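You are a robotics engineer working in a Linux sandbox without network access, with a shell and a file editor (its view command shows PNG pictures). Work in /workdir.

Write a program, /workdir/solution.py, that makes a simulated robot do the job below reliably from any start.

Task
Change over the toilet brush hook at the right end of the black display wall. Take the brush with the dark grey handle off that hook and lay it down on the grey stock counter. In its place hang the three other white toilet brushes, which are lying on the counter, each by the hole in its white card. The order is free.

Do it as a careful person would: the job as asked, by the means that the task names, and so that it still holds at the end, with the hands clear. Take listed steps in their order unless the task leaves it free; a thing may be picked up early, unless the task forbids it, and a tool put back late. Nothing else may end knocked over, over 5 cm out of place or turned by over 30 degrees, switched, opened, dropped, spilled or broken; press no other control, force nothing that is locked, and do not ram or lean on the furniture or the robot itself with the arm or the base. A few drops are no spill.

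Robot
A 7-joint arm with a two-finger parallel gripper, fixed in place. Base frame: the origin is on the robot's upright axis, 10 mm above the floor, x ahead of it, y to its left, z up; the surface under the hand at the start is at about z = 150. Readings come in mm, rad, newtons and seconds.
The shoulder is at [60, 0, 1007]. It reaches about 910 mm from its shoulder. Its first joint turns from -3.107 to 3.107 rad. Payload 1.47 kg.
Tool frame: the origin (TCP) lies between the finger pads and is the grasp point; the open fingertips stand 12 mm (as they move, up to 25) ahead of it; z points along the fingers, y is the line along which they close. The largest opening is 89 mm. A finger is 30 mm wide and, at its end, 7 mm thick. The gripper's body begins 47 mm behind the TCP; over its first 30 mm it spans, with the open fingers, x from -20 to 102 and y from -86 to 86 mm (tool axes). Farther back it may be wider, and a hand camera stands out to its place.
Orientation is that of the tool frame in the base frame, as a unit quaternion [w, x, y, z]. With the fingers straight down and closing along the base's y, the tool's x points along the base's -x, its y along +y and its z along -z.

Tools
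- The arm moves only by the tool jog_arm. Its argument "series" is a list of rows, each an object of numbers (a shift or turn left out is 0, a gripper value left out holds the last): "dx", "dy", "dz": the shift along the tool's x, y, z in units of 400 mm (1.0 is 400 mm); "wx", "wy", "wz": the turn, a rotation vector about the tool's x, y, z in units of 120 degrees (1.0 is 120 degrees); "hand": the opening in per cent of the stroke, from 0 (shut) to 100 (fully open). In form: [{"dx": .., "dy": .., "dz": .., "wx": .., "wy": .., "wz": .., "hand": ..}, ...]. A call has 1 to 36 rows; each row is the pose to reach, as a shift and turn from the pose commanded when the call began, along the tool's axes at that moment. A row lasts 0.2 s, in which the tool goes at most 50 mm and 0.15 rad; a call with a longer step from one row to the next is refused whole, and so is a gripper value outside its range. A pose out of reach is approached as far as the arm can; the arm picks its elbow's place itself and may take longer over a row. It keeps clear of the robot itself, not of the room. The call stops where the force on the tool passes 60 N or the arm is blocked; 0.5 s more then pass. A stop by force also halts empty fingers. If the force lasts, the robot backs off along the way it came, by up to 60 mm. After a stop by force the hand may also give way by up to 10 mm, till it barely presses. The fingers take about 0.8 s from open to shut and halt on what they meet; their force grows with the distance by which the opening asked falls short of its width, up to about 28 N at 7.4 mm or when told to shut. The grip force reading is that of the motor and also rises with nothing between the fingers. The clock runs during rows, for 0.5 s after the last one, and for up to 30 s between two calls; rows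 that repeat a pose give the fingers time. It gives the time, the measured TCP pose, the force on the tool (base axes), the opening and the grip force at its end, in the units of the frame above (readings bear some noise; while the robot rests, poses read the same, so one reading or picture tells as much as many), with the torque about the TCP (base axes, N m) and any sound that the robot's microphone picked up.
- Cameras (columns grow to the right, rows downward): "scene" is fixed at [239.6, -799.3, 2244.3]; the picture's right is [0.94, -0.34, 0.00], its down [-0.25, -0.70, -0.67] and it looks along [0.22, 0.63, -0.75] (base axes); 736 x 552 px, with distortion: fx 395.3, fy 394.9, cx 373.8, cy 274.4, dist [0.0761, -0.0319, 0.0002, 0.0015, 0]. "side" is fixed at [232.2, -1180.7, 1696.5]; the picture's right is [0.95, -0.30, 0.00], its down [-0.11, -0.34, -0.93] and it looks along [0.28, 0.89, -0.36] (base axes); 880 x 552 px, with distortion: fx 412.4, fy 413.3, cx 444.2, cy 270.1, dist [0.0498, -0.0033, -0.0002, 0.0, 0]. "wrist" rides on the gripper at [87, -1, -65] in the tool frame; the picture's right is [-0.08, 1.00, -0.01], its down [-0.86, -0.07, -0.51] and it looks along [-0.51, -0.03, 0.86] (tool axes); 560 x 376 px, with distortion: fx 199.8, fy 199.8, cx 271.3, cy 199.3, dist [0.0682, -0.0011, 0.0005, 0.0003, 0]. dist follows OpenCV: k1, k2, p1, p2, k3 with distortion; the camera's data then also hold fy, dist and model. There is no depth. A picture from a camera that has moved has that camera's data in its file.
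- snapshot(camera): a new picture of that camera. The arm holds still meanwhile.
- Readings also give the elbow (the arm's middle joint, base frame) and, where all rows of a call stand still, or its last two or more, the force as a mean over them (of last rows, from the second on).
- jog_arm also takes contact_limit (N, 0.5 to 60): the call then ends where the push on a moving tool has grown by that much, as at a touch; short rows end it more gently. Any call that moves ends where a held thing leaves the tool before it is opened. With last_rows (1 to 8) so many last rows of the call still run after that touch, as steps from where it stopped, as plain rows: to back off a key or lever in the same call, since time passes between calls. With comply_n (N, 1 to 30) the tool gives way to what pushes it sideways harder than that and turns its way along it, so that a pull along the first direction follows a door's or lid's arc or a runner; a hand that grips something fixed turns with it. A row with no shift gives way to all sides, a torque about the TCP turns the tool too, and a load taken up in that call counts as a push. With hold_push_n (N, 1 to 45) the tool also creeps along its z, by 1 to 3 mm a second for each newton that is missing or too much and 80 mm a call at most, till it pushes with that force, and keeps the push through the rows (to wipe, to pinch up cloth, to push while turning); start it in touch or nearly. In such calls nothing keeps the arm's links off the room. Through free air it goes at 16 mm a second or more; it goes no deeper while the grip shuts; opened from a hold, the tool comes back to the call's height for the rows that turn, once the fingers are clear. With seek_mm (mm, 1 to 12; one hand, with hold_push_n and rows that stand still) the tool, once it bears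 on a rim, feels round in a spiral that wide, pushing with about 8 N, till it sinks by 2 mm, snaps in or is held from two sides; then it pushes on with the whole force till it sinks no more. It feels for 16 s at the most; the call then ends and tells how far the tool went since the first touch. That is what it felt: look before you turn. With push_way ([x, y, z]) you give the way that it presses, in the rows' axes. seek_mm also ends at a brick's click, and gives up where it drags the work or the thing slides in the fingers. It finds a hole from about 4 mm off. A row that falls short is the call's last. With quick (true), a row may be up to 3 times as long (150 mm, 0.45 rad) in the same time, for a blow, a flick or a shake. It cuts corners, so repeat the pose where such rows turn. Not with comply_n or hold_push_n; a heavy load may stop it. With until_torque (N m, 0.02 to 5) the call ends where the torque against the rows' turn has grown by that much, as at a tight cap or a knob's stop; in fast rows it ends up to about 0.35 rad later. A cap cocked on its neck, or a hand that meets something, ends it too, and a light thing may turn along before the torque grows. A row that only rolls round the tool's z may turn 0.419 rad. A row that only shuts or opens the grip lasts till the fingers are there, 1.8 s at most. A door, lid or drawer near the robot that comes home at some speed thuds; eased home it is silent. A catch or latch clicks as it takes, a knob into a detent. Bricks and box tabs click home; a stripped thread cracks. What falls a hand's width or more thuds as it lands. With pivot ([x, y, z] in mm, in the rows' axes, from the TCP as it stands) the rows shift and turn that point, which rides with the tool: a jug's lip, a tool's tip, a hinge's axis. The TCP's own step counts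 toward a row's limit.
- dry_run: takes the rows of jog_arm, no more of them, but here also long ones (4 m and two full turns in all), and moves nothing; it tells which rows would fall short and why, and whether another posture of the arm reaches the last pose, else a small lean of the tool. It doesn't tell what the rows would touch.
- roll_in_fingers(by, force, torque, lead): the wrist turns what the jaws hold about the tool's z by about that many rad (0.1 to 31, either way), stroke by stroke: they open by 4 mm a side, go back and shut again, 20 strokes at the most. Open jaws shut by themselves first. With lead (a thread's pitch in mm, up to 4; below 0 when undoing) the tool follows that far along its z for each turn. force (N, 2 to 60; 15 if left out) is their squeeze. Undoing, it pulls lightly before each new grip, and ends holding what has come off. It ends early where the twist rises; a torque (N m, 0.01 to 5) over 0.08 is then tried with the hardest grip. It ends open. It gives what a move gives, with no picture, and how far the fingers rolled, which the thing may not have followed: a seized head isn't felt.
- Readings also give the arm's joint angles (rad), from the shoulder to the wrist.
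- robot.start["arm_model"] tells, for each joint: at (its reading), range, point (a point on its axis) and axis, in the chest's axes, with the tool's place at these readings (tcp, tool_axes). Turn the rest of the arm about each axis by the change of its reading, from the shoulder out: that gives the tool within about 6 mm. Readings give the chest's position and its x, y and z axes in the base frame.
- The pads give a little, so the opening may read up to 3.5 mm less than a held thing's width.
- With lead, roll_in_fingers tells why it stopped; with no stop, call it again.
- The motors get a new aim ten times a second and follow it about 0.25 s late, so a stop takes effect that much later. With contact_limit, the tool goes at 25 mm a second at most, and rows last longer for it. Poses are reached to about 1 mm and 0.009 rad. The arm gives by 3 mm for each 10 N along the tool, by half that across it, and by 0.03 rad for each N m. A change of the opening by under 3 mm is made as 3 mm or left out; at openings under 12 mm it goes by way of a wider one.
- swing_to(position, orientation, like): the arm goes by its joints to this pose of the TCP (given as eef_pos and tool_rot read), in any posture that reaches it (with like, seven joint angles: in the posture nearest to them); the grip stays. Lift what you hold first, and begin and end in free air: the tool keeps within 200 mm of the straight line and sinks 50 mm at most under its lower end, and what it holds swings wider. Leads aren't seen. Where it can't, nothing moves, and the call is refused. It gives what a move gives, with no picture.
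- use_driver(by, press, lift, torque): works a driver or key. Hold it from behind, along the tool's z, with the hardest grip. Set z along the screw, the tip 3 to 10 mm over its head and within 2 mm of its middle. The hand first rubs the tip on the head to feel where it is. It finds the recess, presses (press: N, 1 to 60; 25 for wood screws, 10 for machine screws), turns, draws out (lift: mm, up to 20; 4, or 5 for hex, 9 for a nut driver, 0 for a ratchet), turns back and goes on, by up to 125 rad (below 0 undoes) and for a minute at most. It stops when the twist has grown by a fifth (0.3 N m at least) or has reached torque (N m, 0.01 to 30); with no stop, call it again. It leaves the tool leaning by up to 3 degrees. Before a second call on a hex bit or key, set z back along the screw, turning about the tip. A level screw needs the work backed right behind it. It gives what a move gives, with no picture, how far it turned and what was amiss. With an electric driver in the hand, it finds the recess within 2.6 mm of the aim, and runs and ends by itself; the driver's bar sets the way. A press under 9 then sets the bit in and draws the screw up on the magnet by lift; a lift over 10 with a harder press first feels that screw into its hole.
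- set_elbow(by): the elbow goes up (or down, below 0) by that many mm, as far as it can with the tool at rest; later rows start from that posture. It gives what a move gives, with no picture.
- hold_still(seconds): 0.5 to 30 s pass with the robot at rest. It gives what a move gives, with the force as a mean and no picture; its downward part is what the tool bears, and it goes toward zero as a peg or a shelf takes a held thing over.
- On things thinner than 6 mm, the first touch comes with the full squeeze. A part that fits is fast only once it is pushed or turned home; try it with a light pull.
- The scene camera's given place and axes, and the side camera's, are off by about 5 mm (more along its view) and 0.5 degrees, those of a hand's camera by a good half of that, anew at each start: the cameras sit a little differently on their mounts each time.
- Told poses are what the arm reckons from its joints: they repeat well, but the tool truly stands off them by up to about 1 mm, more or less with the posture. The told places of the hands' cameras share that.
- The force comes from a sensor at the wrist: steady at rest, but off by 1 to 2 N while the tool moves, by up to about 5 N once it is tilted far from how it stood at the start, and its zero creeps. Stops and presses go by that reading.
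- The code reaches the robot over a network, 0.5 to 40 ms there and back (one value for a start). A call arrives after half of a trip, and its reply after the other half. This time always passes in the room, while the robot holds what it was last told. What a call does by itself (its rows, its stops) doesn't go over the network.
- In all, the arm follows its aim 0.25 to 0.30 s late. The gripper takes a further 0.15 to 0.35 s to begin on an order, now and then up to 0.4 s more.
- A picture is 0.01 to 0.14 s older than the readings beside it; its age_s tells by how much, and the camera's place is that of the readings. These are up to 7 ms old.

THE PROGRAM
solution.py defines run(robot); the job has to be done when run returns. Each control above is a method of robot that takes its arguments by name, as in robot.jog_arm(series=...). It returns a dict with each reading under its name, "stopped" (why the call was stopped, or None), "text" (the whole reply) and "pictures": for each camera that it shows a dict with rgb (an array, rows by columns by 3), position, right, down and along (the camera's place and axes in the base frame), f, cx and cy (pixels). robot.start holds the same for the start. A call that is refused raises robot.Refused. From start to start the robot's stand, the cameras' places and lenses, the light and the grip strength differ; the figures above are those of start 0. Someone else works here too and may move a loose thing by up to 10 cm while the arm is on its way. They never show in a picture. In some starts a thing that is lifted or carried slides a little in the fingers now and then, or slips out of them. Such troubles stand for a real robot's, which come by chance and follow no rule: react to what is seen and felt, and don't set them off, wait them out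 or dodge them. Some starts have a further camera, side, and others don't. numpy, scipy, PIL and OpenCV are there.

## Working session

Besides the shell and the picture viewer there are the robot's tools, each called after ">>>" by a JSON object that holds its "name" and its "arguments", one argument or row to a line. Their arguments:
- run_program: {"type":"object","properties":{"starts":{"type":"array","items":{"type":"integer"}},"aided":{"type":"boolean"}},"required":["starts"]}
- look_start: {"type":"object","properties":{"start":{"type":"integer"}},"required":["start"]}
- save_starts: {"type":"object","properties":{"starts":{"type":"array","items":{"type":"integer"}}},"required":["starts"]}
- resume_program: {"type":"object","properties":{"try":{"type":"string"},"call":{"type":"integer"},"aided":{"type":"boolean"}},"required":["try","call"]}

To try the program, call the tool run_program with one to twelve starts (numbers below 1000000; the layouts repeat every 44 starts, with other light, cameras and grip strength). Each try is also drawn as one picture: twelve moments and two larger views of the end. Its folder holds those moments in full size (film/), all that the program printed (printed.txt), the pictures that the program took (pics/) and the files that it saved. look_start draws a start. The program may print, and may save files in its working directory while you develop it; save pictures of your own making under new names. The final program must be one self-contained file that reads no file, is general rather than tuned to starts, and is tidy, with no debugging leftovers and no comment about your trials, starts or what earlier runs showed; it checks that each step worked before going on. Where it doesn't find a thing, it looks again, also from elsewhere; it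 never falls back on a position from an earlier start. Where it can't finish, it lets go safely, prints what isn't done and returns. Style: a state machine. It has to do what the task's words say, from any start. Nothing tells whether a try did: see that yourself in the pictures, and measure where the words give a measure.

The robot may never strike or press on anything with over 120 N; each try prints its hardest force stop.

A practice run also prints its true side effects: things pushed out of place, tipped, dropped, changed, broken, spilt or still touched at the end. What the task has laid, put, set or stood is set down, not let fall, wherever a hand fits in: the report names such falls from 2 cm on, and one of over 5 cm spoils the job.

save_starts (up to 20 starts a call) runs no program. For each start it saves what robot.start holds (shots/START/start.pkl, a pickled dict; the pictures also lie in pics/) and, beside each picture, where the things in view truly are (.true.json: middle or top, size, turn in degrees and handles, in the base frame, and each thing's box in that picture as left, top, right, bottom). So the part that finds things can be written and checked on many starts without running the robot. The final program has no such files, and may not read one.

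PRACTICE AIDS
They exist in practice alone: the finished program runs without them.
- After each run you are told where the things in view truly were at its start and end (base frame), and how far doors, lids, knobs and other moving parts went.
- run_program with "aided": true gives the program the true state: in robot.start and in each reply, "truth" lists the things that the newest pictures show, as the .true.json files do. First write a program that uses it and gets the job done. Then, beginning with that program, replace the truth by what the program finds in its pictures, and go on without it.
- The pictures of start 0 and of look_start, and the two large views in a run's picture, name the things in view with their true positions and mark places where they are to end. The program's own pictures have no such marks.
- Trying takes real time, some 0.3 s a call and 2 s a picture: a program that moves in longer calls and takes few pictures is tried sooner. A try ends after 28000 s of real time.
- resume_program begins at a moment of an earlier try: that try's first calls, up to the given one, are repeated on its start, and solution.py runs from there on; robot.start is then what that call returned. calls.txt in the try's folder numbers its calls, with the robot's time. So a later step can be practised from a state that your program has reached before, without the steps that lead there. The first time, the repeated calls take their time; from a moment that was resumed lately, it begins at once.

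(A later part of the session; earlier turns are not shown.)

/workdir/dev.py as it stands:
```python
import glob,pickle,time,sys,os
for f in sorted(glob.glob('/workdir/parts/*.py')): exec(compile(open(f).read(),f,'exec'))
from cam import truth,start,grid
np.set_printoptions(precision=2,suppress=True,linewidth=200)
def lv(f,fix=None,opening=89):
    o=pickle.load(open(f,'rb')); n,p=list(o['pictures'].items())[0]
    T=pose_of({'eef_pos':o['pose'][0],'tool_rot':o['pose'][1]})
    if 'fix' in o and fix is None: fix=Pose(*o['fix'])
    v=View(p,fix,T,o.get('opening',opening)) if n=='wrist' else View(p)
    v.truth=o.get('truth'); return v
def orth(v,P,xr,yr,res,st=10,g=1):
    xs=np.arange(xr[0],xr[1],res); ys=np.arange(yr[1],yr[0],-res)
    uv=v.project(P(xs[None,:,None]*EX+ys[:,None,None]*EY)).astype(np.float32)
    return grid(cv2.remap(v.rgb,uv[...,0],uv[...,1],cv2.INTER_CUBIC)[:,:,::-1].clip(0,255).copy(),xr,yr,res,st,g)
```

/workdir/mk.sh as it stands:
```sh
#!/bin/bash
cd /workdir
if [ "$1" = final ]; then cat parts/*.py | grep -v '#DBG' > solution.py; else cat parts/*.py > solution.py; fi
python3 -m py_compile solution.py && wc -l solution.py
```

```bash
cd /workdir && cat parts/d_view.py parts/e_fit.py
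```

```text
# ---------------------------------------------------------------- pictures

class View:
    """One picture with its camera. fix corrects the told pose, in the camera's own axes."""

    def __init__(self, picture, fix=None, tool=None, opening=0.0):
        self.rgb = np.asarray(picture["rgb"]).astype(np.float32)
        self.grey = self.rgb.mean(axis=2)
        self.pale = self.rgb.min(axis=2)
        axes = np.array([picture["right"], picture["down"], picture["along"]], float).T
        self.told = Pose(picture["position"], turn(turn_vector(axes)))
        self.pose = self.told * (fix or Pose())
        self.focal = np.array([picture["f"], picture.get("fy", picture["f"])], float)
        self.centre = np.array([picture["cx"], picture["cy"]], float)
        self.dist = np.array(picture.get("dist", np.zeros(5)), float)
        self.tool = tool
        self.open = np.pad(np.ones(np.array(self.grey.shape) - 4, np.float32), 2)
        if tool is not None:
            self._mask_gripper(opening / 2)

    def _mask_gripper(self, half):
        tip = fingertip_reach(2 * half) + 4
        parts = [[(x, y, z) for x in (-20, 31) for y in (-62, 62) for z in (-60, -45)]]
        for side in (-1, 1):
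            pad = [(x, side * y, tip - 40) for x in (-19, 19) for y in (half - 3, half + 22)]
            parts.append(pad + [(x, side * y, tip) for x in (-19, 19) for y in (half - 3, half + 13)])
            parts.append(pad + [(x, side * y, -48) for x in (-22, 22) for y in (12, half + 55)])
        for corners in parts:
            outline = self.project(self.tool(corners)).clip(-3000, 3000).astype(np.int32)
            cv2.fillConvexPoly(self.open, cv2.convexHull(outline), 0)

    def project(self, points):
        local = (points - self.pose.p) @ self.pose.R
        depth = np.maximum(local[..., 2], 0.45 * np.hypot(local[..., 0], local[..., 1]) + 1e-6)
        x, y = local[..., 0] / depth, local[..., 1] / depth
        k1, k2, p1, p2, k3 = self.dist
        r2 = x * x + y * y
        radial = 1 + r2 * (k1 + r2 * (k2 + r2 * k3))
        bent = np.stack([x * radial + 2 * p1 * x * y + p2 * (r2 + 2 * x * x),
                         y * radial + p1 * (r2 + 2 * y * y) + 2 * p2 * x * y], axis=-1)
        return bent * self.focal + self.centre

    def rays(self, pixels):
        K = np.array([[self.focal[0], 0, self.centre[0]], [0, self.focal[1], self.centre[1]], [0, 0, 1]])
        flat = cv2.undistortPoints(np.asarray(pixels, float).reshape(-1, 1, 2), K, self.dist)[:, 0]
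        return unit(np.c_[flat, np.ones(len(flat))]) @ self.pose.R.T

    def read(self, image, points):
        """The image's values at a 2-D array of world points, and which of them are in sight."""
        pixels = self.project(points)
        return sample(image, pixels), sample(self.open, pixels) > 0.99


def fingertip_reach(opening):
    """How far the fingertips stand ahead of the TCP."""
    return 25 - 13 * (opening / 89) ** 2.5


def sample(image, pixels):
    pixels = pixels.astype(np.float32)
    return cv2.remap(image, pixels[..., 0], pixels[..., 1], cv2.INTER_LINEAR, borderMode=cv2.BORDER_REPLICATE)


def blur(image, sigma):
    return cv2.GaussianBlur(image, (0, 0), sigma)


def peak_shift(left, middle, right):
    """The offset of a parabola's top from the middle one of three samples."""
    return np.clip(0.5 * (right - left) / np.maximum(2 * middle - left - right, 1e-9), -0.5, 0.5)


def floor_plan(centre, half, cell):
    """A level square of points round centre: rows run along y, columns along x."""
    steps = np.arange(-half, half + cell, cell)
    return centre + steps[None, :, None] * EX + steps[:, None, None] * EY


def grain(view, plan):
    """The fine texture that a view shows on a plane, with plain edges held down."""
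    grey, seen = view.read(view.grey, plan)
    fine = blur(grey, 0.8) - blur(grey, 3)
    return fine / np.sqrt(blur(fine * fine, 3) + 0.3) * seen, seen


def calibrate(views, centre):
    """The hand camera's correction and the counter's height, from its grain in several views."""
    unknown = np.zeros(7 + 6 * len(views))
    spread = np.r_[[3] * 3, [0.006] * 3, 20, np.tile([0.35] * 3 + [0.0008] * 3, len(views))]

    def on_counter(values, index, rays):
        values = values * spread
        pose = views[index].told.nudged(values[7 + 6 * index:]).nudged(values)
        rays = rays @ pose.R.T
        return pose.p[:2] + rays[:, :2] * ((centre[2] + values[6] - pose.p[2]) / rays[:, 2:])

    def misfit(values):
        return np.concatenate([(on_counter(values, i, a) - on_counter(values, j, b)).ravel()
                               for i, j, a, b in pairs])

    for search in (24, 5):
        plan = floor_plan(centre + unknown[6] * spread[6] * EZ, 400, 1.25)
        pairs = match_grain(views, plan, search)
        if sum(len(pair[2]) for pair in pairs) < 40:
            raise Trouble("the counter's top is not seen well enough")
        for scale in (8, 3, 1, 0.6):
            weights = 1 / np.hypot(scale, misfit(unknown)) / 1.5
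            unknown = optimize.least_squares(lambda v: np.r_[misfit(v) * weights, v], unknown, max_nfev=5).x
        fix = Pose().nudged(unknown * spread)
        for view in views:
            view.pose = view.told * fix
    print("calib", (unknown * spread)[:3].round(2), np.degrees((unknown * spread)[3:6]).round(2), "h", round(centre[2] + unknown[6] * spread[6], 2), "n", [len(p[2]) for p in pairs], "res", np.median(np.abs(misfit(unknown))).round(2), "arm", np.abs(unknown[7:]).max().round(1))  #DBG
    return fix, centre[2] + unknown[6] * spread[6]


def match_grain(views, plan, search, half=16):
    """For each pair of views, the rays (camera axes) to patches of a plane that both show."""
    grains = [grain(view, plan) for view in views]
    whole = [ndimage.minimum_filter(seen, 2 * half + 9) for _, seen in grains]
    cell = plan[0, 1, 0] - plan[0, 0, 0]
    spots = range(half + search, len(plan) - half - search, 24)
    pairs = []
    for i, j in zip(*np.triu_indices(len(views), 1)):
        first, second = [], []
        for row, col in ((r, c) for r in spots for c in spots if whole[i][r, c] and whole[j][r, c]):
            wide = half + search
            score = cv2.matchTemplate(grains[j][0][row - wide:row + wide, col - wide:col + wide],
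                                      grains[i][0][row - half:row + half, col - half:col + half],
                                      cv2.TM_CCOEFF_NORMED)
            r, c = np.unravel_index(score.argmax(), score.shape)
            if score[r, c] > 0.45 and 0 < min(r, c) and max(r, c) < 2 * search \
                    and (score > 0.7 * score[r, c]).sum() < 14:
                shift = (c - search + peak_shift(*score[r, c - 1:c + 2]),
                         r - search + peak_shift(*score[r - 1:r + 2, c]), 0)
                first.append(plan[row, col])
                second.append(plan[row, col] + cell * np.array(shift))
        if first:
            pairs.append((i, j, views[i].pose.inverse()(first), views[j].pose.inverse()(second)))
    return pairs


# ---------------------------------------------------------------- fitting outlines to pictures

def edge(begin, end, spacing=3.0, radii=(0, 0), flat=0.0):
    """Rows (point, tangent, radius, flattening in z) along an edge that has the thing on its left as seen."""
    begin, end = np.array(begin, float), np.array(end, float)
    count = int(np.linalg.norm(end - begin) / spacing) + 2
    return np.c_[np.linspace(begin, end, count), np.tile(unit(end - begin), (count, 1)),
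                 np.linspace(*radii, count), np.full(count, flat)]


def rod(begin, end, radii, spacing=3.0, flat=0.0):
    """Both sides of a round or oval rod."""
    return np.r_[edge(begin, end, spacing, radii, flat), edge(end, begin, spacing, radii[::-1], flat)]


def silhouette(outline, eye):
    """Where an outline's edges lie when seen from eye, and their outward directions."""
    points, tangents, radii, flat = np.split(outline, (3, 6, 7), axis=1)
    sight = eye - points
    sight -= tangents * (sight * tangents).sum(axis=1, keepdims=True)
    outward = np.cross(tangents, unit(sight))
    radii = radii * (1 - flat * outward[:, 2:] ** 2)
    share = np.minimum(radii / np.linalg.norm(sight, axis=1, keepdims=True), 0.9)
    return points + radii * (share * unit(sight) + np.sqrt(1 - share ** 2) * outward), outward


def find_edges(view, image, outline, pose, search):
    """Look across each edge, up to search mm, for the place where the image drops outwards."""
    points, outward = silhouette(outline, pose.inverse()(view.pose.p))
    pixels = view.project(pose(points))
    along = unit(view.project(pose(points + 0.5 * outline[:, 3:6])) - pixels)
    across = view.project(pose(points + outward)) - pixels
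    across -= along * (across * along).sum(axis=1, keepdims=True)
    reach = np.maximum(2.0, search * np.linalg.norm(across, axis=1))
    across = unit(across)
    steps = np.arange(-2 * int(min(reach.max(), 40)) - 4, 2 * int(min(reach.max(), 40)) + 5) / 2
    profile = np.mean([sample(image, (pixels + side * along)[:, None] + steps[:, None] * across[:, None])
                       for side in (-1.5, -0.5, 0.5, 1.5)], axis=0)
    drop = -ndimage.gaussian_filter1d(profile, 1.6, axis=1, order=1, mode="nearest")
    crests = np.maximum(drop, 0) * (drop == ndimage.maximum_filter1d(drop, 3, axis=1))
    crests = (crests * np.maximum(0, 1 - (steps / (1.3 * reach[:, None])) ** 2))[:, 1:-1]
    best = crests.argmax(axis=1) + 1
    before, top, after = (drop[np.arange(len(best)), best + k] for k in (-1, 0, 1))
    offset = steps[best] + peak_shift(before, top, after) / 2
    seen = sample(view.open, pixels[None])[0] > 0.99
    weight = seen * crests.any(axis=1) * np.clip((top - 1) / 2, 0, 1)
    return points, pixels + offset[:, None] * across, across, weight, seen


def fit_outline(sights, pose, spread, searches, tolerance):
    """Move a pose till its outlines lie on the edges of the sights (view, image, outline).

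    spread tells how far the pose may be off. Returns the pose and, for each sight, one value
    per outline row: 1 within tolerance (pixels) of an edge, 0 off it, NaN out of sight.
    """
    change, spread = np.zeros(6), np.array(spread)

    def misfit(values):
        moved = pose.nudged(values * spread)
        return np.concatenate([((view.project(moved(points)) - found) * across).sum(axis=1)
                               for (view, _, _), (points, found, across, _, _) in zip(sights, edges)])

    for search in searches:
        edges = [find_edges(*sight, pose.nudged(change * spread), search) for sight in sights]
        strength = np.concatenate([found[3] for found in edges])
        for scale in np.geomspace(max(tolerance, search), max(tolerance / 2, search / 6), 5):
            errors = misfit(change)
            J = np.array([(misfit(change + 0.01 * step) - errors) / 0.01 for step in np.eye(6)])
            weighted = J * strength / (1 + (errors / scale) ** 2) ** 2
            change -= np.linalg.solve(weighted @ J.T + np.eye(6), weighted @ errors + change)
    hits = np.where(np.concatenate([found[4] for found in edges]),
                    (np.abs(misfit(change)) < tolerance) & (strength > 0.2), np.nan)
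    return pose.nudged(change * spread), np.split(hits, np.cumsum([len(s[2]) for s in sights])[:-1])


def support(hits):
    """The share of the edge rows in sight that lie on an edge; a few rows alone count for little."""
    return float(np.nansum(hits) / (np.isfinite(hits).sum() + 2))
```

```bash
cd /workdir && cat parts/f_find.py
```

```text
# ---------------------------------------------------------------- the things, and finding them

WIRE_RADIUS = 2.3
TIP = np.array([-18.5, 0, 9.3])     # from the hook's bend; its x runs to the wall, its z up
CARD_LENGTH, CARD_WIDTH, CARD_OFFSET = 166.2, 79.7, 11.3
SHAFT_HEIGHT = 11.5


class Brush:
    """A kind of brush. Its frame lies at the top of the bare white shaft, x towards the hole."""

    def __init__(self, hole, balance, height, parts, discs, face=0):
        self.face = face            # 1 with a wide card on the +z side of the handle, -1 on the other
        self.hole = hole            # x of the hole's middle
        self.balance = balance      # x of the centre of mass
        self.height = height        # of the shaft's axis when it lies flat
        self.parts = parts          # outlines, each of which has to be seen
        self.discs = np.array(discs, float)     # (x, y, radius) of discs that cover it

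    def fit(self, views, pose, spread, searches=(12, 6, 3, 1.5, 1)):
        """The pose that suits the views best, and how well they bear it out (0 to 1)."""
        middle = Pose(self.balance * EX)
        outline = np.concatenate(self.parts)
        outline[:, 0] -= self.balance
        sights = [(view, view.pale, outline) for view in views]
        pose, hits = fit_outline(sights, pose * middle, spread, searches, 1.2)
        hits = np.split(np.array(hits), np.cumsum([len(part) for part in self.parts])[:-1], axis=1)
        self.shares = [round(support(part), 2) for part in hits]  #DBG
        return pose * middle.inverse(), min(map(support, hits))


def carded_brush(face):
    w, z = CARD_WIDTH / 2, face * CARD_OFFSET
    shaft = rod((-18, 0, 0), (-190, 0, 0), (10.3, 8.7), 4)
    rim = np.r_[edge((7, -w, z), (CARD_LENGTH - 7, -w, z)), edge((CARD_LENGTH - 7, w, z), (7, w, z)),
                edge((CARD_LENGTH, 7 - w, z), (CARD_LENGTH, w - 7, z))]
    lower_edge = np.r_[edge((0, w - 7, z), (0, 15, z), 1.5), edge((0, -15, z), (0, 7 - w, z), 1.5)]
    discs = [(x, 0, 46) for x in (20, 62, 104, 146)] + [(x, 0, 24) for x in range(-200, -20, 32)]
    discs += [(-240, 0, 36), (-275, 22 * face, 36)]
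    return Brush(145.2, -108, SHAFT_HEIGHT, [shaft, rim, lower_edge], discs, face)


CARD_UP, CARD_DOWN = carded_brush(1), carded_brush(-1)
OLD_BRUSH = Brush(132.5, -95, 18,
                  [rod((-4, 0, 0), (-180, 0, 0), (11.1, 9.3), 4, 0.18), edge((0, -5, 8.5), (0, 5, 8.5), 0.7)],
                  [(x, 3, 24) for x in range(-230, 180, 30)] + [(-250, -25, 44), (-285, -25, 44)])


def strip_means(image, cell):
    """A function that gives the image's mean over a strip placed relative to each cell."""
    def strip(x0, x1, y, width):
        mean = cv2.blur(image, (int((x1 - x0) / cell) | 1, int(width / cell) | 1))
        return np.roll(mean, (-round(y / cell), -round((x0 + x1) / 2 / cell)), axis=(0, 1))
    return strip


def peaks_of(score, size, least, count=8):
    peaks = np.argwhere((score == ndimage.maximum_filter(score, size)) & (score > least))
    return sorted(map(tuple, peaks), key=lambda peak: -score[peak])[:count]


def spot_lying(view, centre, half):
    """Rough poses of lying brushes: a pale shaft with a wide card at one end, bristles at the other."""
    cell = 4.0
    plan = floor_plan(centre + SHAFT_HEIGHT * EZ, half, cell)
    pale, seen = view.read(blur(view.pale, 0.6), plan)
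    pale = np.log(np.where(seen, pale, np.median(pale[seen]) if seen.any() else 0) + 20).astype(np.float32)
    size, middle = pale.shape, (len(pale) - 1) / 2
    best, heading = np.zeros(size, np.float32), np.zeros(size)
    for degrees in range(0, 360, 3):
        spin = cv2.getRotationMatrix2D((middle, middle), degrees, 1)
        strip = strip_means(cv2.warpAffine(pale, spin, size, borderMode=cv2.BORDER_REPLICATE), cell)
        white, ground = [], []
        for x in (-185, -125, -65):
            white.append(strip(x, x + 50, 0, 8))
            ground.append(np.maximum(strip(x, x + 50, 22, 8), strip(x, x + 50, -22, 8)))
        for y in (-26, 26):
            white += [strip(8, 32, y, 12), strip(50, 150, y, 12)]
            ground += [strip(-32, -8, y, 12), strip(-130, -40, y, 12)]
        white, ground = np.array(white), np.array(ground)
        bristles = ground.mean(axis=0) - strip(-265, -215, 0, 52)
        card_end = white.mean(axis=0) - strip(180, 200, 0, 60) + 0.2
        contrast = np.log(np.clip([*(white - ground), bristles, card_end], 1e-4, 0.4)).mean(axis=0)
        score = np.exp(contrast - 2.5 * white.std(axis=0) - 2 * ground.std(axis=0))
        score = cv2.warpAffine(score, spin, size, flags=cv2.WARP_INVERSE_MAP | cv2.INTER_LINEAR)
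        heading[score > best] = rad(degrees)
        best = np.maximum(best, score)
    return [(level(plan[peak], heading[peak]), float(best[peak])) for peak in peaks_of(best, 19, 0.08)]


def spot_hanging(views, frame, low, high):
    """Places in a box where an upright white shaft ends under a dark handle, as all views agree."""
    cell = 4.0
    xs, ys, zs = (np.arange(a, b, step) for a, b, step in zip(low, high, (2 * cell, cell, cell)))
    wall = ys[:, None, None] * EY + zs[None, :, None] * EZ
    images = [np.log(view.pale + 20) for view in views]
    score = np.ones((len(xs), len(ys), len(zs)), np.float32)
    for layer, x in zip(score, xs):
        for view, image in zip(views, images):
            pale, seen = view.read(image, frame(wall + x * EX))
            strip = strip_means(pale, cell)
            contrasts = [strip(z, z + 40, 0, 4) - np.maximum(strip(z, z + 40, 28, 8), strip(z, z + 40, -28, 8))
                         for z in (-44, -84)]
            contrasts += [strip(-24, -4, 0, 4) - strip(4, z, 0, 4) for z in (24, 80)]
            layer *= seen * np.maximum(0, np.min(contrasts, axis=0))
    score **= 1 / len(views)
    return [(frame((xs[i], ys[j], zs[k])), float(score[i, j, k])) for i, j, k in peaks_of(score, 15, 0.25)]


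def fit_hook(views, guess, shifts, spread):
    """The pose of the hook's bend from its grey wire before coloured goods, and the tip's support."""
    radii = (WIRE_RADIUS, WIRE_RADIUS)
    tip, bar = rod(0.1 * TIP, 0.95 * TIP, radii, 1), rod((3, 0, 0), (90, 0, 0), radii, 2)
    sights = [(view, view.pale - 1.5 * view.rgb.max(axis=2), np.r_[tip, bar]) for view in views]
    fits = [fit_outline(sights, guess * Pose(shift * EX), spread, (8, 4, 2, 2), 2.5) for shift in shifts]
    return max(((pose, support(np.array(hits)[:, :len(tip)])) for pose, hits in fits), key=lambda fit: fit[1])


def room_heading(views):
    """The direction of the room's level edges, to within a quarter turn."""
    trials = np.radians(np.arange(0, 90, 0.05))
    votes = np.zeros(len(trials))
    for view in views:
        lines = cv2.createLineSegmentDetector().detect(np.uint8(16 * np.sqrt(view.grey.clip(0, 254))))[0][:, 0]
        lengths = np.linalg.norm(lines[:, :2] - lines[:, 2:], axis=1)
        normals = unit(np.cross(view.rays(lines[:, :2]), view.rays(lines[:, 2:])))
        useful = (lengths > 20) & (np.abs(normals[:, 2]) > 0.1) & (np.abs(normals[:, 2]) < 0.95)
        useful &= sample(view.open, (lines[None, :, :2] + lines[None, :, 2:]) / 2)[0] > 0.5
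        headings = np.arctan2(normals[useful, 1], normals[useful, 0])
        votes += np.exp((np.cos(4 * (headings - trials[:, None])) - 1) / (4 * rad(1)) ** 2) @ lengths[useful]
    return float(trials[votes.argmax()])


def bare_counter(views, plan):
    """Where the counter's own top shows: even in tone, and with the same grain in two views."""
    grains = []
    for view in views:
        fine, seen = grain(view, plan)
        tone = blur(np.log(view.read(view.pale, plan)[0] + 10), 1.8)
        slope = np.hypot(*np.gradient(tone))
        grains.append((fine, tone, seen & (ndimage.maximum_filter(slope, 5) < 0.035)))
    bare = np.zeros(plan.shape[:2], bool)
    for (a, tone, even_a), (b, _, even_b) in itertools.combinations(grains, 2):
        even = even_a & even_b
        a, b = a * even, b * even
        agreed = even & (blur(a * b, 4) > 0.45 * np.sqrt(blur(a * a, 4) * blur(b * b, 4) + 0.01))
        if agreed.any():
            bare |= agreed & (np.abs(tone - np.median(tone[agreed])) < 0.3)
    holes, _ = ndimage.label(~bare)
    return bare | (np.bincount(holes.ravel())[holes] < 150)
```

```bash
cd /workdir && sed -n 1,330p parts/g_job.py
```

```text
# ---------------------------------------------------------------- looking around

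class Eyes:
    """Takes pictures, and carries the hand camera to where they are taken."""

    SHIFTS = [np.zeros(3)] + [size * way for size in (-90, -50, -20, 20, 50, 90) for way in np.eye(3)]
    TURNS = list(itertools.product((0, -10, 10, -20, 20), repeat=2))

    def __init__(self, robot, arm):
        self.robot, self.arm = robot, arm
        self.fix = Pose()
        self.latest = View(robot.start["pictures"]["wrist"], tool=arm.pose, opening=arm.width)
        self.mount = arm.pose.inverse()(self.latest.pose.p)
        self.count, self.tag = 0, ""  #DBG

    def scene(self):
        return View(self.robot.snapshot(camera="scene")["pictures"]["scene"])

    def hand(self):
        picture = self.robot.snapshot(camera="wrist")["pictures"]["wrist"]
        self.latest = View(picture, self.fix, self.arm.pose, self.arm.width)
        import pickle; self.count += 1; pickle.dump({"pictures": {"wrist": picture}, "pose": (self.arm.reading["eef_pos"], self.arm.reading["tool_rot"]), "q": self.arm.joints, "opening": self.arm.width, "fix": (self.fix.p, self.fix.R)}, open(f"w{self.count:03d}.pkl", "wb")); print(f"  pic {self.count}")  #DBG
        return self.latest

    def would_see(self, points):
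        """Whether all these points, given in the tool frame, are in the hand camera's sight."""
        return self.latest.read(self.latest.grey, self.latest.tool([points]))[1].all()

    def tour(self, frame, stops, subject, stray):
        """Pictures of the subject's points from near each stop (camera place, heading, tilt) in a frame."""
        views = []
        for place, heading, tilt in stops:
            place = place + self.arm.dice.uniform(-stray, stray, 3)
            choices = []
            for left, up in self.TURNS:
                R = frame.R @ facing(rad(heading + left), rad(tilt + up))
                for shift in self.SHIFTS:
                    pose = Pose(frame(place + shift) - R @ self.mount, R)
                    if self.would_see(pose.inverse()(frame(subject))):
                        pose.note = (shift, left, up)  #DBG
                        choices.append((np.linalg.norm(shift) / 25 + math.hypot(left, up) / 20, [pose], pose))
            pose = self.arm.easiest(choices, roaming=True)
            if not pose or pose.note[0].any() or any(pose.note[1:]): print("  stop changed", place, pose and pose.note)  #DBG
            if pose:
                self.arm.travel(pose)
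                views.append(self.hand())
        if len(views) < min(2, len(stops)):
            raise Trouble("the camera cannot be brought into place")
        return views


# ---------------------------------------------------------------- the job

class State(enum.Enum):
    SURVEY = enum.auto()
    FIND_OLD = enum.auto()
    UNHOOK = enum.auto()
    LAY_DOWN = enum.auto()
    MEASURE_HOOK = enum.auto()
    PICK = enum.auto()
    HANG = enum.auto()
    CHECK = enum.auto()
    FINISH = enum.auto()


# Tours of the hand camera: its stops (place, heading, tilt), and points that it has to see.
# They are laid out round the middle of the counter's brushes, the hook's bend and the old brush's shaft.
CALIBRATION_TOUR = [((-40, 20, 330), 0, 40), ((-70, 150, 330), 90, -5)], [(0, 0, 0)]
COUNTER_TOUR = [((-110, 60, 380), -90, 35), ((-20, -70, 380), -80, 38), ((70, 100, 370), -70, 35)], [(0, 0, 0)]
WALL_TOUR = ([((0, 210, 510), 75, 130), ((-100, 270, 470), 65, 133), ((-190, 190, 510), 60, 130)],
             [(0, 640, 500), (0, 640, 730)])
HOOK_TOUR = ([((-160, -76, 25), 0, 105), ((-145, -128, -22), 10, 118), ((-175, -92, -95), 0, 128)],
             [(-25, 3, 15), (40, 0, -5)])
SHAFT_TOUR = [((-170, -140, -30), 12, 120), ((-210, -20, -40), 0, 125)], [(0, 0, 15), (0, 0, -60)]

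UPRIGHT = np.array([EZ, EY, -EX]).T     # a hanging brush's axes in the hook's frame
# Ways (cost, turn) to hold a brush at the hook's tip. Leaning by half the tip's rise suits the hole
# best; less lean or some twist leaves more room between the wrist and the robot's mast.
ATTITUDES = [((13 - lean) / 3 + twist / 8, np.radians((0, lean, twist))) for lean in (13, 10, 7) for twist in (0, 5, 10)]
SLOTS = (115, 75, 35)                   # where the new brushes go, behind the hook's bend
IN_FRONT = -45                          # a new brush there is just clear of the tip
BESIDE = np.array([-10, -90, 0])        # from there to where it waits
HOVER = 120                             # a brush this far above the counter is clear of the things on it
BITE = 9.5                              # how far the fingertips reach past a shaft's axis
JAWS = 40                               # the opening for going round a shaft
SURE = 0.5                              # the least support for a fit to be believed

# How far a guessed pose may be off: three shifts, three turns.
LYING = (15, 15, 2, 0.1, 0.02, 0.1)
HANGING = (8, 8, 8, 0.2, 0.05, 0.05)
HELD = (15, 2, 4, 0.2, 0.15, 0.03)


def grasp(x, tilt):
    """The tool's pose in a brush's frame, with the pads on the shaft at x."""
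    height = fingertip_reach(JAWS) * math.cos(tilt) + 15 * abs(math.sin(tilt)) + 1 - BITE
    return Pose((x - 8 * math.sin(tilt), 0, height), facing(0, tilt))


class Job:
    """The state machine. Each state's method does one step, checks it and returns the next state."""

    PATIENCE = {State.PICK: 10, State.HANG: 6, State.LAY_DOWN: 6}
    MOST_STEPS = 50

    def __init__(self, robot):
        self.robot = robot
        self.arm = Arm(robot)
        self.eyes = Eyes(robot, self.arm)
        self.state = State.SURVEY
        self.failures = collections.Counter()
        self.counter = None         # frame on the counter's top amid the brushes, x to the wall
        self.counter_views = []     # pictures of the counter, kept while the hand stays there
        self.vacated = None         # where the held brush lay in those pictures
        self.hook = None            # frame at the hook's bend
        self.hook_measured = False
        self.old_pose = None        # the old brush's pose on the hook
        self.old_off = False
        self.old_laid = False
        self.kind = None            # the kind of brush in the hand
        self.held = None            # its pose in the tool frame
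        self.hung = []              # the places along the hook where new brushes hang

    def run(self):
        steps = {State.SURVEY: self.survey, State.FIND_OLD: self.find_old, State.UNHOOK: self.unhook,
                 State.LAY_DOWN: self.lay_down, State.MEASURE_HOOK: self.measure_hook,
                 State.PICK: self.pick, State.HANG: self.hang, State.CHECK: self.check}
        for _ in range(self.MOST_STEPS):
            if self.state is State.FINISH:
                break
            print("==", self.state.name, self.arm.reading["time"])  #DBG
            try:
                self.state = steps[self.state]()
            except (Trouble, self.robot.Refused) as trouble:
                print(f"{self.state.name}: {trouble}")
                self.failures[self.state] += 1
                given_up = self.failures[self.state] >= self.PATIENCE.get(self.state, 4)
                self.state = State.FINISH if given_up else self.next_step()
        self.finish()

    def next_step(self):
        if self.kind and not self.gripping():
            self.hold(None)
        if self.kind:
            return State.LAY_DOWN
        if self.counter is None:
            return State.SURVEY
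        if not self.old_off:
            return State.FIND_OLD
        if not self.hook_measured:
            return State.MEASURE_HOOK
        return State.PICK if len(self.hung) < len(SLOTS) else State.CHECK

    # ------------------------------------------------------------ states

    def survey(self):
        """Find the counter by the brushes on it, and calibrate the hand camera on its top."""
        shoulder = self.arm.body.shoulder
        views = [self.eyes.scene()]
        if self.failures[State.SURVEY]:
            stops = [((200, 0, 330), heading, 45) for heading in (-100, -50, 0)]
            views += self.eyes.tour(Pose(shoulder), stops, [(200, 0, -100)], self.stray)
        worktop = np.r_[shoulder[:2], 905]
        spots = [(pose((-70, 0, -SHAFT_HEIGHT)), score) for view in views
                 for pose, score in spot_lying(view, worktop, 1050)]
        if not spots:
            raise Trouble("no brushes are seen")
        places, scores = map(np.array, zip(*spots))
        groups = (np.linalg.norm(places - places[:, None], axis=2) < 220) * scores ** 4
        middle = np.average(places, axis=0, weights=groups[groups.sum(axis=1).argmax()])
        bearing = math.atan2(*(middle - shoulder)[1::-1])
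        counter = level(middle, bearing + (room_heading(views) - bearing) % rad(90))
        self.furnish(counter)
        self.arm.grip(JAWS)
        views = self.eyes.tour(counter, *COUNTER_TOUR, self.stray)
        views += self.eyes.tour(counter, *CALIBRATION_TOUR, self.stray)
        self.eyes.fix, middle[2] = calibrate(views, middle)
        counter = level(middle, bearing + (room_heading(views) - bearing) % rad(90))
        if not find_lying(views[:3], counter):
            raise Trouble("no brushes are seen on the counter")
        self.counter = counter
        print("counter", show(counter))  #DBG
        return self.next_step()

    def find_old(self):
        """Find the dark-handled brush that hangs farthest to the right, and the hook through its eye."""
        room = Pose(self.arm.body.shoulder, self.counter.R)
        views = self.eyes.tour(self.counter, *WALL_TOUR, self.stray)
        fits = [OLD_BRUSH.fit(views, Pose(place, room.R @ UPRIGHT), (8, 8, 8, 0, 0.03, 0.03))
                for place, _ in spot_hanging(views, room, (280, -100, 300), (850, 520, 750))]
        print("hanging", [(show(p), round(s, 2)) for p, s in fits])  #DBG
        poses = [pose for pose, share in fits if share > SURE]
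        if not poses:
            raise Trouble("the brush with the dark grey handle is not seen")
        pose = min(poses, key=lambda pose: room.inverse()(pose.p)[1:].sum())
        eye = Pose(pose((OLD_BRUSH.hole + 4) * EX), room.R)
        self.furnish(self.counter, eye * Pose(-25 * EX))
        views = self.eyes.tour(eye * Pose(-25 * EX), *HOOK_TOUR, self.stray / 2)
        views_of_shaft = self.eyes.tour(Pose(pose.p, room.R), *SHAFT_TOUR, self.stray)
        pose, share = OLD_BRUSH.fit(views_of_shaft, pose, (8, 8, 8, 0, 0.03, 0.03))
        eye = Pose(pose((OLD_BRUSH.hole + 4) * EX), room.R)
        hook, tip_share = fit_hook(views, eye, range(-10, -140, -10), (8, 2, 3, 0.003, 0.003, 0.003))
        print("old", show(pose), round(share, 2), "eye", show(eye), "hook", show(hook), round(tip_share, 2))  #DBG
        if share < SURE or tip_share < 0.3:
            raise Trouble("the hook's tip is not seen")
        self.old_pose, self.hook = pose, hook
        self.furnish(self.counter, hook)
        return State.UNHOOK

    def unhook(self):
        """Take the old brush at its balance point and draw it off the hook."""
        arm, pose = self.arm, self.old_pose
        out = self.on_hook(OLD_BRUSH, IN_FRONT - 35)
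        grasps = [(abs(tilt - 45) / 5, grasp(OLD_BRUSH.balance, rad(tilt))) for tilt in range(45, 10, -5)]
        grip = arm.easiest([(cost, [out * grip], grip) for cost, grip in grasps])
        if not grip:
            raise Trouble("the old brush is out of reach")
        arm.grip(JAWS + 15)
        ready = pose * grip.shifted(80 * EZ)
        arm.travel(ready)
        again, share = OLD_BRUSH.fit([self.eyes.hand()], pose, (8, 8, 1, 0, 0.003, 0.03))
        if share < SURE or np.linalg.norm(again.p - pose.p) > 5:
            raise Trouble("the old brush has moved")
        try:
            self.take(OLD_BRUSH, pose, grip)
            start = arm.pose * self.held
            depth = self.hook.inverse()(start(OLD_BRUSH.hole * EX))[0]
            print("  depth", depth, show(start))  #DBG
            places = np.r_[np.linspace(depth, -30, 24), np.linspace(-36, IN_FRONT - 35, 8)]
            if not self.slide([Pose(self.on_wire(x), pose.R) * Pose(-OLD_BRUSH.hole * EX) for x in places], 10):
                self.slide([Pose(self.on_wire(depth), pose.R) * Pose(-OLD_BRUSH.hole * EX)], 10)
                raise Trouble("the old brush does not come off the hook")
        except Trouble:
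            self.let_go(JAWS)
            arm.line(ready)
            raise
        self.old_off = True
        arm.line(arm.pose.shifted(self.hook.R @ BESIDE))
        self.see_held()
        return self.next_step()

    def lay_down(self):
        """Lay the held brush on a bare part of the counter."""
        arm, kind = self.arm, self.kind
        if not self.counter_views:
            self.counter_views = self.eyes.tour(self.counter, *COUNTER_TOUR, self.stray)
            self.vacated = None
        views, self.counter_views = self.counter_views, []
        self.see_held()
        place = self.free_place(views)
        print("  place", show(place * Pose(kind.balance * EX)))  #DBG
        above = arm.within_reach((place * self.held.inverse()).shifted(HOVER * EZ))
        arm.travel(above)
        self.see_held()
        goal = place * self.held.inverse()
        arm.line(arm.within_reach(goal.shifted(50 * EZ)))
        arm.line(goal.shifted(-12 * EZ), 2, contact_limit=2.5)
        height = arm.pose.p[2] - goal.p[2]
        print("  laid at", round(height, 1), arm.reading["stopped"], arm.reading["force"])  #DBG
        if height > 14 and self.gripping():
            arm.line(above)
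            raise Trouble("something lies under the brush")
        self.let_go(JAWS - 6)
        self.rise()
        if kind is OLD_BRUSH:
            guess = level(place.p, place.yaw)
            share = max(kind.fit([view], guess * Pose(y * EY), (10, 10, 4, 0, 0.03, 0.1))[1]
                        for view in [self.eyes.hand()] for y in (0, -20, 20))
            print("  old lies", share)  #DBG
            self.old_laid = share > SURE
        return self.next_step()

    def measure_hook(self):
        """Measure the hook's tip closely, with the wrist posed much as it is for hanging."""
        views = self.eyes.tour(self.hook, *HOOK_TOUR, self.stray / 2)
        hook, share = fit_hook(views, Pose(self.hook.p, self.counter.R), (0, -10, 10, -20, 20),
                               (8, 4, 4, 0.003, 0.003, 0.003))
        print("hook", show(hook), round(share, 2))  #DBG
        for i in range(len(views)): print("   without", i, show(fit_hook(views[:i] + views[i + 1:], hook, (0,), (8, 4, 4, 0.003, 0.003, 0.003))[0]))  #DBG
        if share < SURE:
            raise Trouble("the hook's tip is not seen")
        self.hook, self.hook_measured = hook, True
        return self.next_step()

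    def pick(self):
        """Pick up a new brush: to hang it, or else to lay it where it can be taken for hanging."""
        arm = self.arm
        arm.grip(JAWS)
        self.counter_views = self.eyes.tour(self.counter, *COUNTER_TOUR, self.stray)
        brushes = find_lying(self.counter_views, self.counter)
        if not brushes:
            raise Trouble("no new brush is seen on the counter")
        choice = arm.easiest([choice for brush in brushes for choice in self.ways_to_take(*brush)])
        if not choice:
            raise Trouble("no new brush is within reach")
        kind, pose, grip, for_hanging = choice
        print("  take", kind is CARD_UP, show(pose), grip.p.round(), round(math.degrees(math.asin(grip.R[0, 2]))), for_hanging)  #DBG
        for move, height in ((arm.travel, HOVER), (arm.line, 40)):
            move(arm.within_reach((pose * grip).shifted(height * EZ)))
            again, share = kind.fit([self.eyes.hand()], pose, (5, 5, 0.5, 0.02, 0.004, 0.03), (6, 3, 1.5, 1))
            print("  again", show(again), round(share, 2))  #DBG
            if share < SURE or np.linalg.norm(again.p - pose.p) > 5:
                self.rise()
                raise Trouble("the brush has moved")
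            pose = again
        try:
            self.take(kind, pose, grip)
        except Trouble:
            self.let_go(JAWS)
            raise
        finally:
            self.rise()
        self.vacated = pose
        if not self.gripping():
            raise Trouble("the brush slipped out")
        return State.HANG if for_hanging and self.see_held() else State.LAY_DOWN

    def hang(self):
        """Thread the held brush's hole over the hook's tip, slide it to its place and let it go."""
        arm, kind = self.arm, self.kind
        self.counter_views = []
        attitude = arm.easiest([(cost, self.hanging_poses(kind, self.held.inverse(), attitude), attitude)
                                for cost, attitude in ATTITUDES])
        print("  attitude", attitude is None or np.degrees(attitude))  #DBG
        if attitude is None:
            raise Trouble("the hook is out of reach with this grasp")
        arm.travel(self.hanging_poses(kind, self.held.inverse(), attitude)[0])
        for side, up in ((0, 0), (0, 0), (0, -3), (0, 3), (3, 0), (-3, 0)):
```

```bash
cd /workdir && sed -n 331,800p parts/g_job.py; cat fake.py
```

```text
            if self.thread(attitude, self.hook.R @ (0, side, up)):
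                break
        else:
            self.hook_measured = False
            raise Trouble("the hole does not go over the hook")
        slot = SLOTS[len(self.hung)]
        shares = np.linspace(0, 1, 24)
        self.slide([self.on_hook(kind, 20 + share * (slot - 20), (1 - share) * attitude) for share in shares], 10)
        print("  slid", arm.reading["stopped"], arm.reading["force"], show(arm.pose * self.held * Pose(kind.hole * EX, UPRIGHT.T)))  #DBG
        before = arm.feel()
        for _ in range(8):
            arm.line(arm.pose.shifted(-1.2 * EZ))
            print("  lower", arm.reading["force"], self.hook.inverse()((arm.pose * self.held)(kind.hole * EX)).round(1))  #DBG
            if arm.reading["force"][2] - before[2] > 1.5:
                break
        else:
            self.slide([self.on_hook(kind, x, attitude / 2) for x in np.linspace(slot, IN_FRONT, 36)], 10)
            raise Trouble("the hook does not bear the brush")
        self.let_go(JAWS)
        self.hung.append(slot)
        arm.line(arm.pose.shifted(self.hook.R @ (-40, 0, 0)), 10)
        arm.line(arm.pose.shifted(self.hook.R @ (IN_FRONT + 30 - slot, 0, 0)))
        return self.next_step()

    def check(self):
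        return State.FINISH

    def finish(self):
        pass

    # ------------------------------------------------------------ shared steps

    @property
    def stray(self):
        """Each new attempt at a state looks from somewhere else."""
        return min(40, 15 * self.failures[self.state])

    def furnish(self, counter, hook=None):
        """Tell the arm what to keep off: the counter, the walls, the hook and the goods to its left."""
        far, body = 2000, self.arm.body
        body.walls = [(counter, (330, -far, -far), (far, far, far)), (counter, (200, 170, -far), (far, far, far))]
        body.goods = [(counter, (-290, -far, -far), (far, 170, 40))]
        if hook:
            body.walls += [(hook, (85, 105, -90), (far, far, far)), (hook, (-60, 270, -far), (far, far, far)),
                           (hook, (-far, 40, -far), (-260, far, -500))]
            body.goods += [(hook, (-20, -10, -10), (far, 10, 150)), (hook, (8, -45, -450), (far, 45, 0))]
        else:
            body.goods += [(counter, (-40, 560, 290), (far, far, far))]

    def gripping(self):
        return 12 < self.arm.width < 26

    def hold(self, kind, held=None):
        self.kind, self.held = kind, held
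        self.arm.body.load = np.c_[held(kind.discs * (1, 1, 0)), kind.discs[:, 2]] if kind else np.zeros((0, 4))

    def let_go(self, opening):
        self.arm.grip(opening)
        self.hold(None)

    def rise(self):
        """Go straight up from the counter."""
        for height, pace in ((35, 8), (HOVER - 35, 20)):
            self.arm.line(self.arm.within_reach(self.arm.pose.shifted(height * EZ)), pace)

    def take(self, kind, pose, grip):
        """Go round a brush's shaft and close on it."""
        self.arm.line(pose * grip.shifted(35 * EZ))
        if not self.arm.line(pose * grip, 3, contact_limit=6):
            raise Trouble("the fingers do not get round the shaft")
        self.arm.grip(0)
        print("  grip", self.arm.width, self.arm.reading["force"], self.arm.reading["gripper_force"])  #DBG
        if not self.gripping():
            raise Trouble("the fingers did not close on the shaft")
        self.hold(kind, self.arm.pose.inverse() * pose)
        self.see_held()

    def see_held(self):
        """Measure how the brush sits in the fingers; tell whether the picture showed it."""
        if not self.gripping():
            raise Trouble("the brush slipped out")
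        view = self.eyes.hand()
        spread = np.multiply(HELD, (1, 1, 1, self.kind is not OLD_BRUSH, 1, 1))
        for slip in (0, -15, 15, -30):
            pose, share = self.kind.fit([view], view.tool * self.held * Pose(slip * EX), spread)
            new = view.tool.inverse() * pose; d = self.held.inverse() * new; print("  held", slip, round(share, 2), "hole", new(self.kind.hole * EX).round(1), "d", d(self.kind.balance * EX).round(1) - self.kind.balance * EX, np.degrees(turn_vector(d.R)).round(1))  #DBG
            if share > SURE:
                self.hold(self.kind, view.tool.inverse() * pose)
                return True
        return False

    def on_wire(self, x):
        """The point of the hook's wire at x; beyond the tip the way levels off."""
        return self.hook((x, 0, np.interp(x, (1.5 * TIP[0], 0), (1.5 * TIP[2], 0))))

    def on_hook(self, kind, x, attitude=(0, 0, 0)):
        """The pose of a brush with its hole round the wire at x."""
        return Pose(self.on_wire(x), self.hook.R @ turn(attitude) @ UPRIGHT) * Pose(-kind.hole * EX)

    def hanging_poses(self, kind, grip, attitude):
        """The tool's poses with a brush beside the hook's tip and in front of it."""
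        front = self.on_hook(kind, IN_FRONT, attitude) * grip
        return [front.shifted(self.hook.R @ BESIDE), front]

    def slide(self, poses, limit):
        """Move the held brush through poses, unless it meets more than limit newtons."""
        return self.arm.follow([pose * self.held.inverse() for pose in poses], contact_limit=limit)

    def thread(self, attitude, aside):
        """One try at the hook's tip. A miss swings the brush in the fingers, which the camera sees."""
        arm, kind = self.arm, self.kind
        for x in (IN_FRONT - 5, IN_FRONT):
            if not self.see_held():
                raise Trouble("the card is not seen in the hand")
            if not arm.line(self.on_hook(kind, x, attitude).shifted(aside) * self.held.inverse(), 8):
                raise Trouble("the hook's tip is not reached")
        for begin, end in ((IN_FRONT + 3, -8), (-6, 20)):
            print("  hole at", self.hook.inverse()((arm.pose * self.held)(kind.hole * EX)).round(1), arm.reading["force"])  #DBG
            hole = self.held(kind.hole * EX)
            free = self.slide([self.on_hook(kind, x, attitude).shifted(aside) for x in range(begin, end + 1, 2)], 6)
            if not (self.see_held() and free and np.linalg.norm(self.held(kind.hole * EX) - hole) < 5):
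                print("  MISS", arm.reading["stopped"])  #DBG
                depth = self.hook.inverse()((arm.pose * self.held)(kind.hole * EX))[0]
                start = arm.pose
                arm.follow([start.shifted(self.on_wire(x) - self.on_wire(depth)) for x in np.linspace(depth, IN_FRONT - 5, 24)])
                return False
        print("  hole at", self.hook.inverse()((arm.pose * self.held)(kind.hole * EX)).round(1), arm.reading["force"])  #DBG
        return True

    def grips_for_hanging(self, kind):
        """Grasps, each with a cost, that leave the card's lower end in the camera's sight."""
        corners = [(20, y, kind.face * CARD_OFFSET) for y in (-45, 45)]
        grips = [(abs(tilt - 35) / 10 + shift / 10, grasp(kind.balance + shift, rad(tilt)))
                 for tilt in range(20, 46, 5) for shift in (0, 8, 16)]
        return [(cost, grip) for cost, grip in grips if self.eyes.would_see(grip.inverse()(corners))]

    def ways_to_take(self, kind, pose):
        """Choices of grasp for a lying brush; those that only serve to move it come last."""
        for cost, grip in self.grips_for_hanging(kind):
            if self.arm.body.posture(pose * grip)[1] < Arm.STRAIN:
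                for extra, attitude in ATTITUDES:
                    poses = [pose * grip, *self.hanging_poses(kind, grip, attitude)]
                    yield cost + extra, poses, (kind, pose, grip, True)
        for tilt, shift in itertools.product(range(-35, 21, 5), (0, 12)):
            grip = grasp(kind.balance + shift, rad(tilt))
            yield 20 + abs(tilt - 10) / 10 + shift / 10, [pose * grip], (kind, pose, grip, False)

    def free_place(self, views):
        """The pose on the counter at which the held brush has room and is within easy reach."""
        kind, cell, half = self.kind, 1.5, 480
        plan = self.counter(floor_plan(np.zeros(3), half, cell))
        bare = bare_counter(views, plan)
        if self.vacated:
            for middle, radius in zip(self.vacated(kind.discs * (1, 1, 0)), kind.discs[:, 2]):
                bare |= np.linalg.norm((plan - middle)[..., :2], axis=2) < radius + 12
        room = np.float32(ndimage.distance_transform_edt(bare) - ndimage.distance_transform_edt(~bare)) * cell
        now = self.held.inverse()
        if kind is OLD_BRUSH:
            ways = [((roll / 12) ** 2, roll, [now]) for roll in (0, -10, 10, -20, 20)]
        else:
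            later = self.grips_for_hanging(kind)
            later = [min(later, key=lambda way: way[0]), later[0], (15, grasp(kind.balance, 0))]
            ways = [(cost, 0, [now, grip]) for cost, grip in later]
        spots = floor_plan(kind.height * EZ, half - 100, 10).reshape(-1, 3)
        choices = []
        for (cost, roll, grips), yaw in itertools.product(ways, range(0, 360, 5)):
            turned = Pose(R=turn(rad(yaw) * EZ) @ turn(rad(roll) * EX)) * Pose(-kind.balance * EX)
            discs = spots[:, None, :2] + turned(kind.discs * (1, 1, 0))[:, :2]
            gaps = (sample(room, (discs + half) / cell) - kind.discs[:, 2]).min(axis=1)
            stretch = np.max([self.arm.body.stretch(self.counter * turned * grip, spots @ self.counter.R.T)
                              for grip in grips], axis=0)
            costs = cost + (np.maximum(0, 25 - gaps) / 8) ** 2 + (np.maximum(0, stretch - 590) / 30) ** 2
            costs[(gaps < -10) | (stretch > 643)] = math.inf
            if costs.min() < math.inf:
                place = self.counter * turned.shifted(spots[costs.argmin()])
                choices.append((costs.min(), [place * grip for grip in grips], place))
        place = self.arm.easiest(choices)
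        im = np.uint8(np.dstack([views[0].read(views[0].grey, plan)[0] * .6 + 90 * bare] * 3)); [cv2.circle(im, tuple(np.int32((self.counter.inverse()(place(d * (1, 1, 0)))[:2] + half) / cell).tolist()), int(d[2] / cell), (0, 0, 255)) for d in kind.discs if place]; cv2.imwrite(f"map{self.eyes.count:03d}.png", im[::-1])  #DBG
        if not place:
            raise Trouble("there is no room on the counter")
        return place


def find_lying(views, counter):
    """The new brushes that lie on the counter, each as (kind, pose)."""
    found = []
    tried = []  #DBG
    spots = sorted((spot for view in views for spot in spot_lying(view, counter.p, 560)), key=lambda s: -s[1])
    for guess, _ in spots[:16]:
        if any(np.all(np.abs(pose.inverse()(guess.p)) < (120, 20, 40)) for _, pose in found):
            continue
        kind = CARD_DOWN if handle_shows(views, guess) else CARD_UP
        pose, share = kind.fit(views, guess, LYING)
        tried.append(kind.shares)  #DBG
        if share > SURE:
            found.append((kind, pose))
            print("  lying", kind is CARD_UP, show(pose), kind.shares, round(_, 2))  #DBG
    print("  tried", [min(t) for t in tried])  #DBG
    return found


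def handle_shows(views, pose):
    """Whether a lying brush has its coloured handle on top of its card."""
    card = pose([[(x, y, 5) for x in range(70, 125, 5)] for y in range(-20, 21, 2)])
    ratios = []
    for view in views:
        pale, seen = view.read(view.pale, card)
        if seen.all():
            ratios.append(pale.mean(axis=1).min() / (pale.mean(axis=1).max() + 1))
    print("  handle", np.round(ratios, 2))  #DBG
    return bool(ratios) and np.median(ratios) < 0.6


TRUE = [Pose()]  #DBG
def show(P): P = TRUE[0].inverse() * P; return f"{P.p.round(1)} {np.degrees(Rotation.from_matrix(P.R @ UPRIGHT.T if P.R[2, 0] > .8 else P.R).as_euler('xyz')).round(1)}"  #DBG
def run(robot):
    np.set_printoptions(precision=2, suppress=True, linewidth=200)  #DBG
    for o in robot.start.get("truth") or []:  #DBG
        if o["name"] == "brush hook": TRUE[0] = level(o["top"], rad(o["yaw"] + 90))  #DBG
    Job(robot).run()
# offline motion check: kinematic robot, perception replaced by truth
exec(open('dev.py').read())
import io,contextlib,re
os.makedirs('/tmp/fk',exist_ok=True)
def quat(R): x,y,z,w=Rotation.from_matrix(R).as_quat(); return [w,x,y,z]
class Fake:
    class Refused(Exception): pass
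    def __init__(s,i):
        s.start=start(i); O,H,th=truth(i); s.F=F=Pose(O,H); s.b=Body(s.start); s.q=np.array(s.start['joint angles']); s.w=89; s.t=0
        s.b.walls=[(F,(-368,-1800,-1700),(228,-484,-775)),(F,(100,-450,-2000),(500,2000,1000)),(F,(228,-2000,-2000),(500,2000,1000)),(F,(-900,40,-2000),(-400,1000,-505)),(F,(-45,105,-90),(200,200,400))]
        s.b.goods=[(F,(-153,-5,-10),(200,5,140)),(F,(-122,-45,-450),(200,40,0)),(F,(-368,-1800,-1700),(228,-484,-725))]
        s.M=pose_of(s.start).inverse()*View(s.start['pictures']['wrist']).pose
        bs=sorted([F.inverse()(o['centre']) for o in th if 'curved' in o['name']],key=lambda c:-c[1])
        s.things=[[k,F*level((c[0],c[1]-5*sg,-738.5),rad(yaw))*Pose((67.5,0,0))] for c,yaw,k,sg in zip(bs,(0,180,180),(CARD_UP,CARD_UP,CARD_DOWN),(1,-1,1))]
        s.things.append([OLD_BRUSH,F*Pose((-111,3,-141),UPRIGHT)]); s.held=None; s.minc=999; s.mins=999; s.maxs=0; s.fz=0; s.path=0
    def pose(s): p,R,_,_=s.b.forward(s.q); return Pose(p[0],R[0])
    def reply(s):
        P=s.pose(); s.t+=1
        if s.held: s.held[0][1]=P*s.held[1]
        return {'eef_pos':P.p,'tool_rot':quat(P.R),'joint angles':s.q,'grip_width':s.w,'stopped':None,'time':s.t,'force':[0,0,s.fz],'gripper_force':0}
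    def hold_still(s,seconds): s.fz=0; return s.reply()
    def swing_to(s,position,orientation,like):
        q=np.array(like); path=np.linspace(s.q,q,20); s.b.load=s.job.arm.body.load; c=s.b.clearance(path,True).min(); s.path+=np.abs(q-s.q).max()
        if c<10: print('!swing clearance',round(c),s.job.state.name)
        s.mins=min(s.mins,c); s.q=q; return s.reply()
    def jog_arm(s,series,contact_limit=None):
        P=s.pose(); s.fz+=.5; last=Pose()
        for r in series:
            if 'hand' in r:
                s.w=r['hand']*.89; s.held=None
                if r['hand']==0: s.w=19; t=min(s.things,key=lambda t:np.linalg.norm(t[1](-100*EX)-P.p)); s.held=(t,P.inverse()*t[1])
            D=Pose(np.array([r.get(k,0) for k in('dx','dy','dz')])*400,turn(np.array([r.get(k,0) for k in('wx','wy','wz')])*rad(120)))
            st=last.inverse()*D; last=D
            if np.linalg.norm(st.p)>50 or np.linalg.norm(turn_vector(st.R))>.15: raise s.Refused('step')
            q=s.b.solve(P*D,s.q)
            if not len(q): print('!jog unreachable',s.job.state.name); break
            s.q=q[0]; c=s.b.clearance(q,False)[0]; s.minc=min(s.minc,c); s.maxs=max(s.maxs,s.b.strain(q)[0])
            if contact_limit==2.5 and (P*D*s.held[1]).p[2]<s.F.p[2]-750+s.held[0][0].height: break
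        return s.reply()
    def snapshot(s,camera):
        p=dict(s.start['pictures'][camera])
        if camera=='wrist':
            C=s.pose()*s.M; p.update(position=C.p,right=C.R[:,0],down=C.R[:,1],along=C.R[:,2])
        return {'pictures':{camera:p}}
def go(i):
    r=Fake(i); F=r.F; TRUE[0]=F; G=globals()
    G['calibrate']=lambda v,c:(Pose(),F.p[2]-750)
    G['room_heading']=lambda v:F.yaw%rad(90)
    G['spot_lying']=lambda v,c,h:[(t[1],.3) for t in r.things[:3]]
    G['find_lying']=lambda v,c:[tuple(t) for t in r.things[:3] if t[1].p[2]<1000]
    G['spot_hanging']=lambda vs,*a:[(r.things[3][1].p,1)] if all(v.read(v.grey,r.things[3][1]([[(-80,0,0),(80,0,0)]]))[1].all() for v in vs) else []
    G['fit_hook']=lambda *a:(F*Pose((-133,0,-3.7)),1)
    def fit(k,views,pose,*a): k.shares=[]; return min((t[1] for t in r.things),key=lambda p:np.linalg.norm(p.p-pose.p)),1
    Brush.fit=fit
    def bare(views,plan):
        h=F.inverse()(plan); b=(h[...,0]>-362)&(h[...,0]<222)&(h[...,1]<-490)&(h[...,1]>-915)
        for k,p in r.things:
            if p.p[2]<940:
                for d in k.discs: b&=np.linalg.norm((plan-p(d*(1,1,0)))[...,:2],axis=2)>d[2]
        return b
    G['bare_counter']=bare
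    out=io.StringIO(); t=time.time(); os.chdir('/tmp/fk')
    with contextlib.redirect_stdout(out): r.job=j=Job(r); j.run()
    os.chdir('/workdir')
    L=out.getvalue().splitlines(); open(f'/tmp/fk/log{i}.txt','w').write(out.getvalue())
    print(f'#{i} hung {len(j.hung)} swing {r.mins:.0f} jog {r.minc:.0f} strain {r.maxs:.1f} calls {r.t} pics {j.eyes.count} path {r.path:.0f} vias {sum(l.startswith("VIA") for l in L)} cpu {time.time()-t:.0f}',' '.join(l.split(']')[-1].strip()[:4] for l in L if l.startswith("  take")),[l[15:-1] for l in L if l.startswith("  attitude") and "13.  0." not in l],flush=True)
    seen=set()
    for l in L:
        if re.match(r'[A-Z_]+:|!|VIA [23]|.*None$',l) and 'swing ' not in l[:9].replace('!swing','') and l not in seen and 'laid' not in l: print('    ',l); seen.add(l)
for i in map(int,sys.argv[1:]): go(i)
```

```bash
cd /workdir && ./mk.sh
```

```text
1242 solution.py
```

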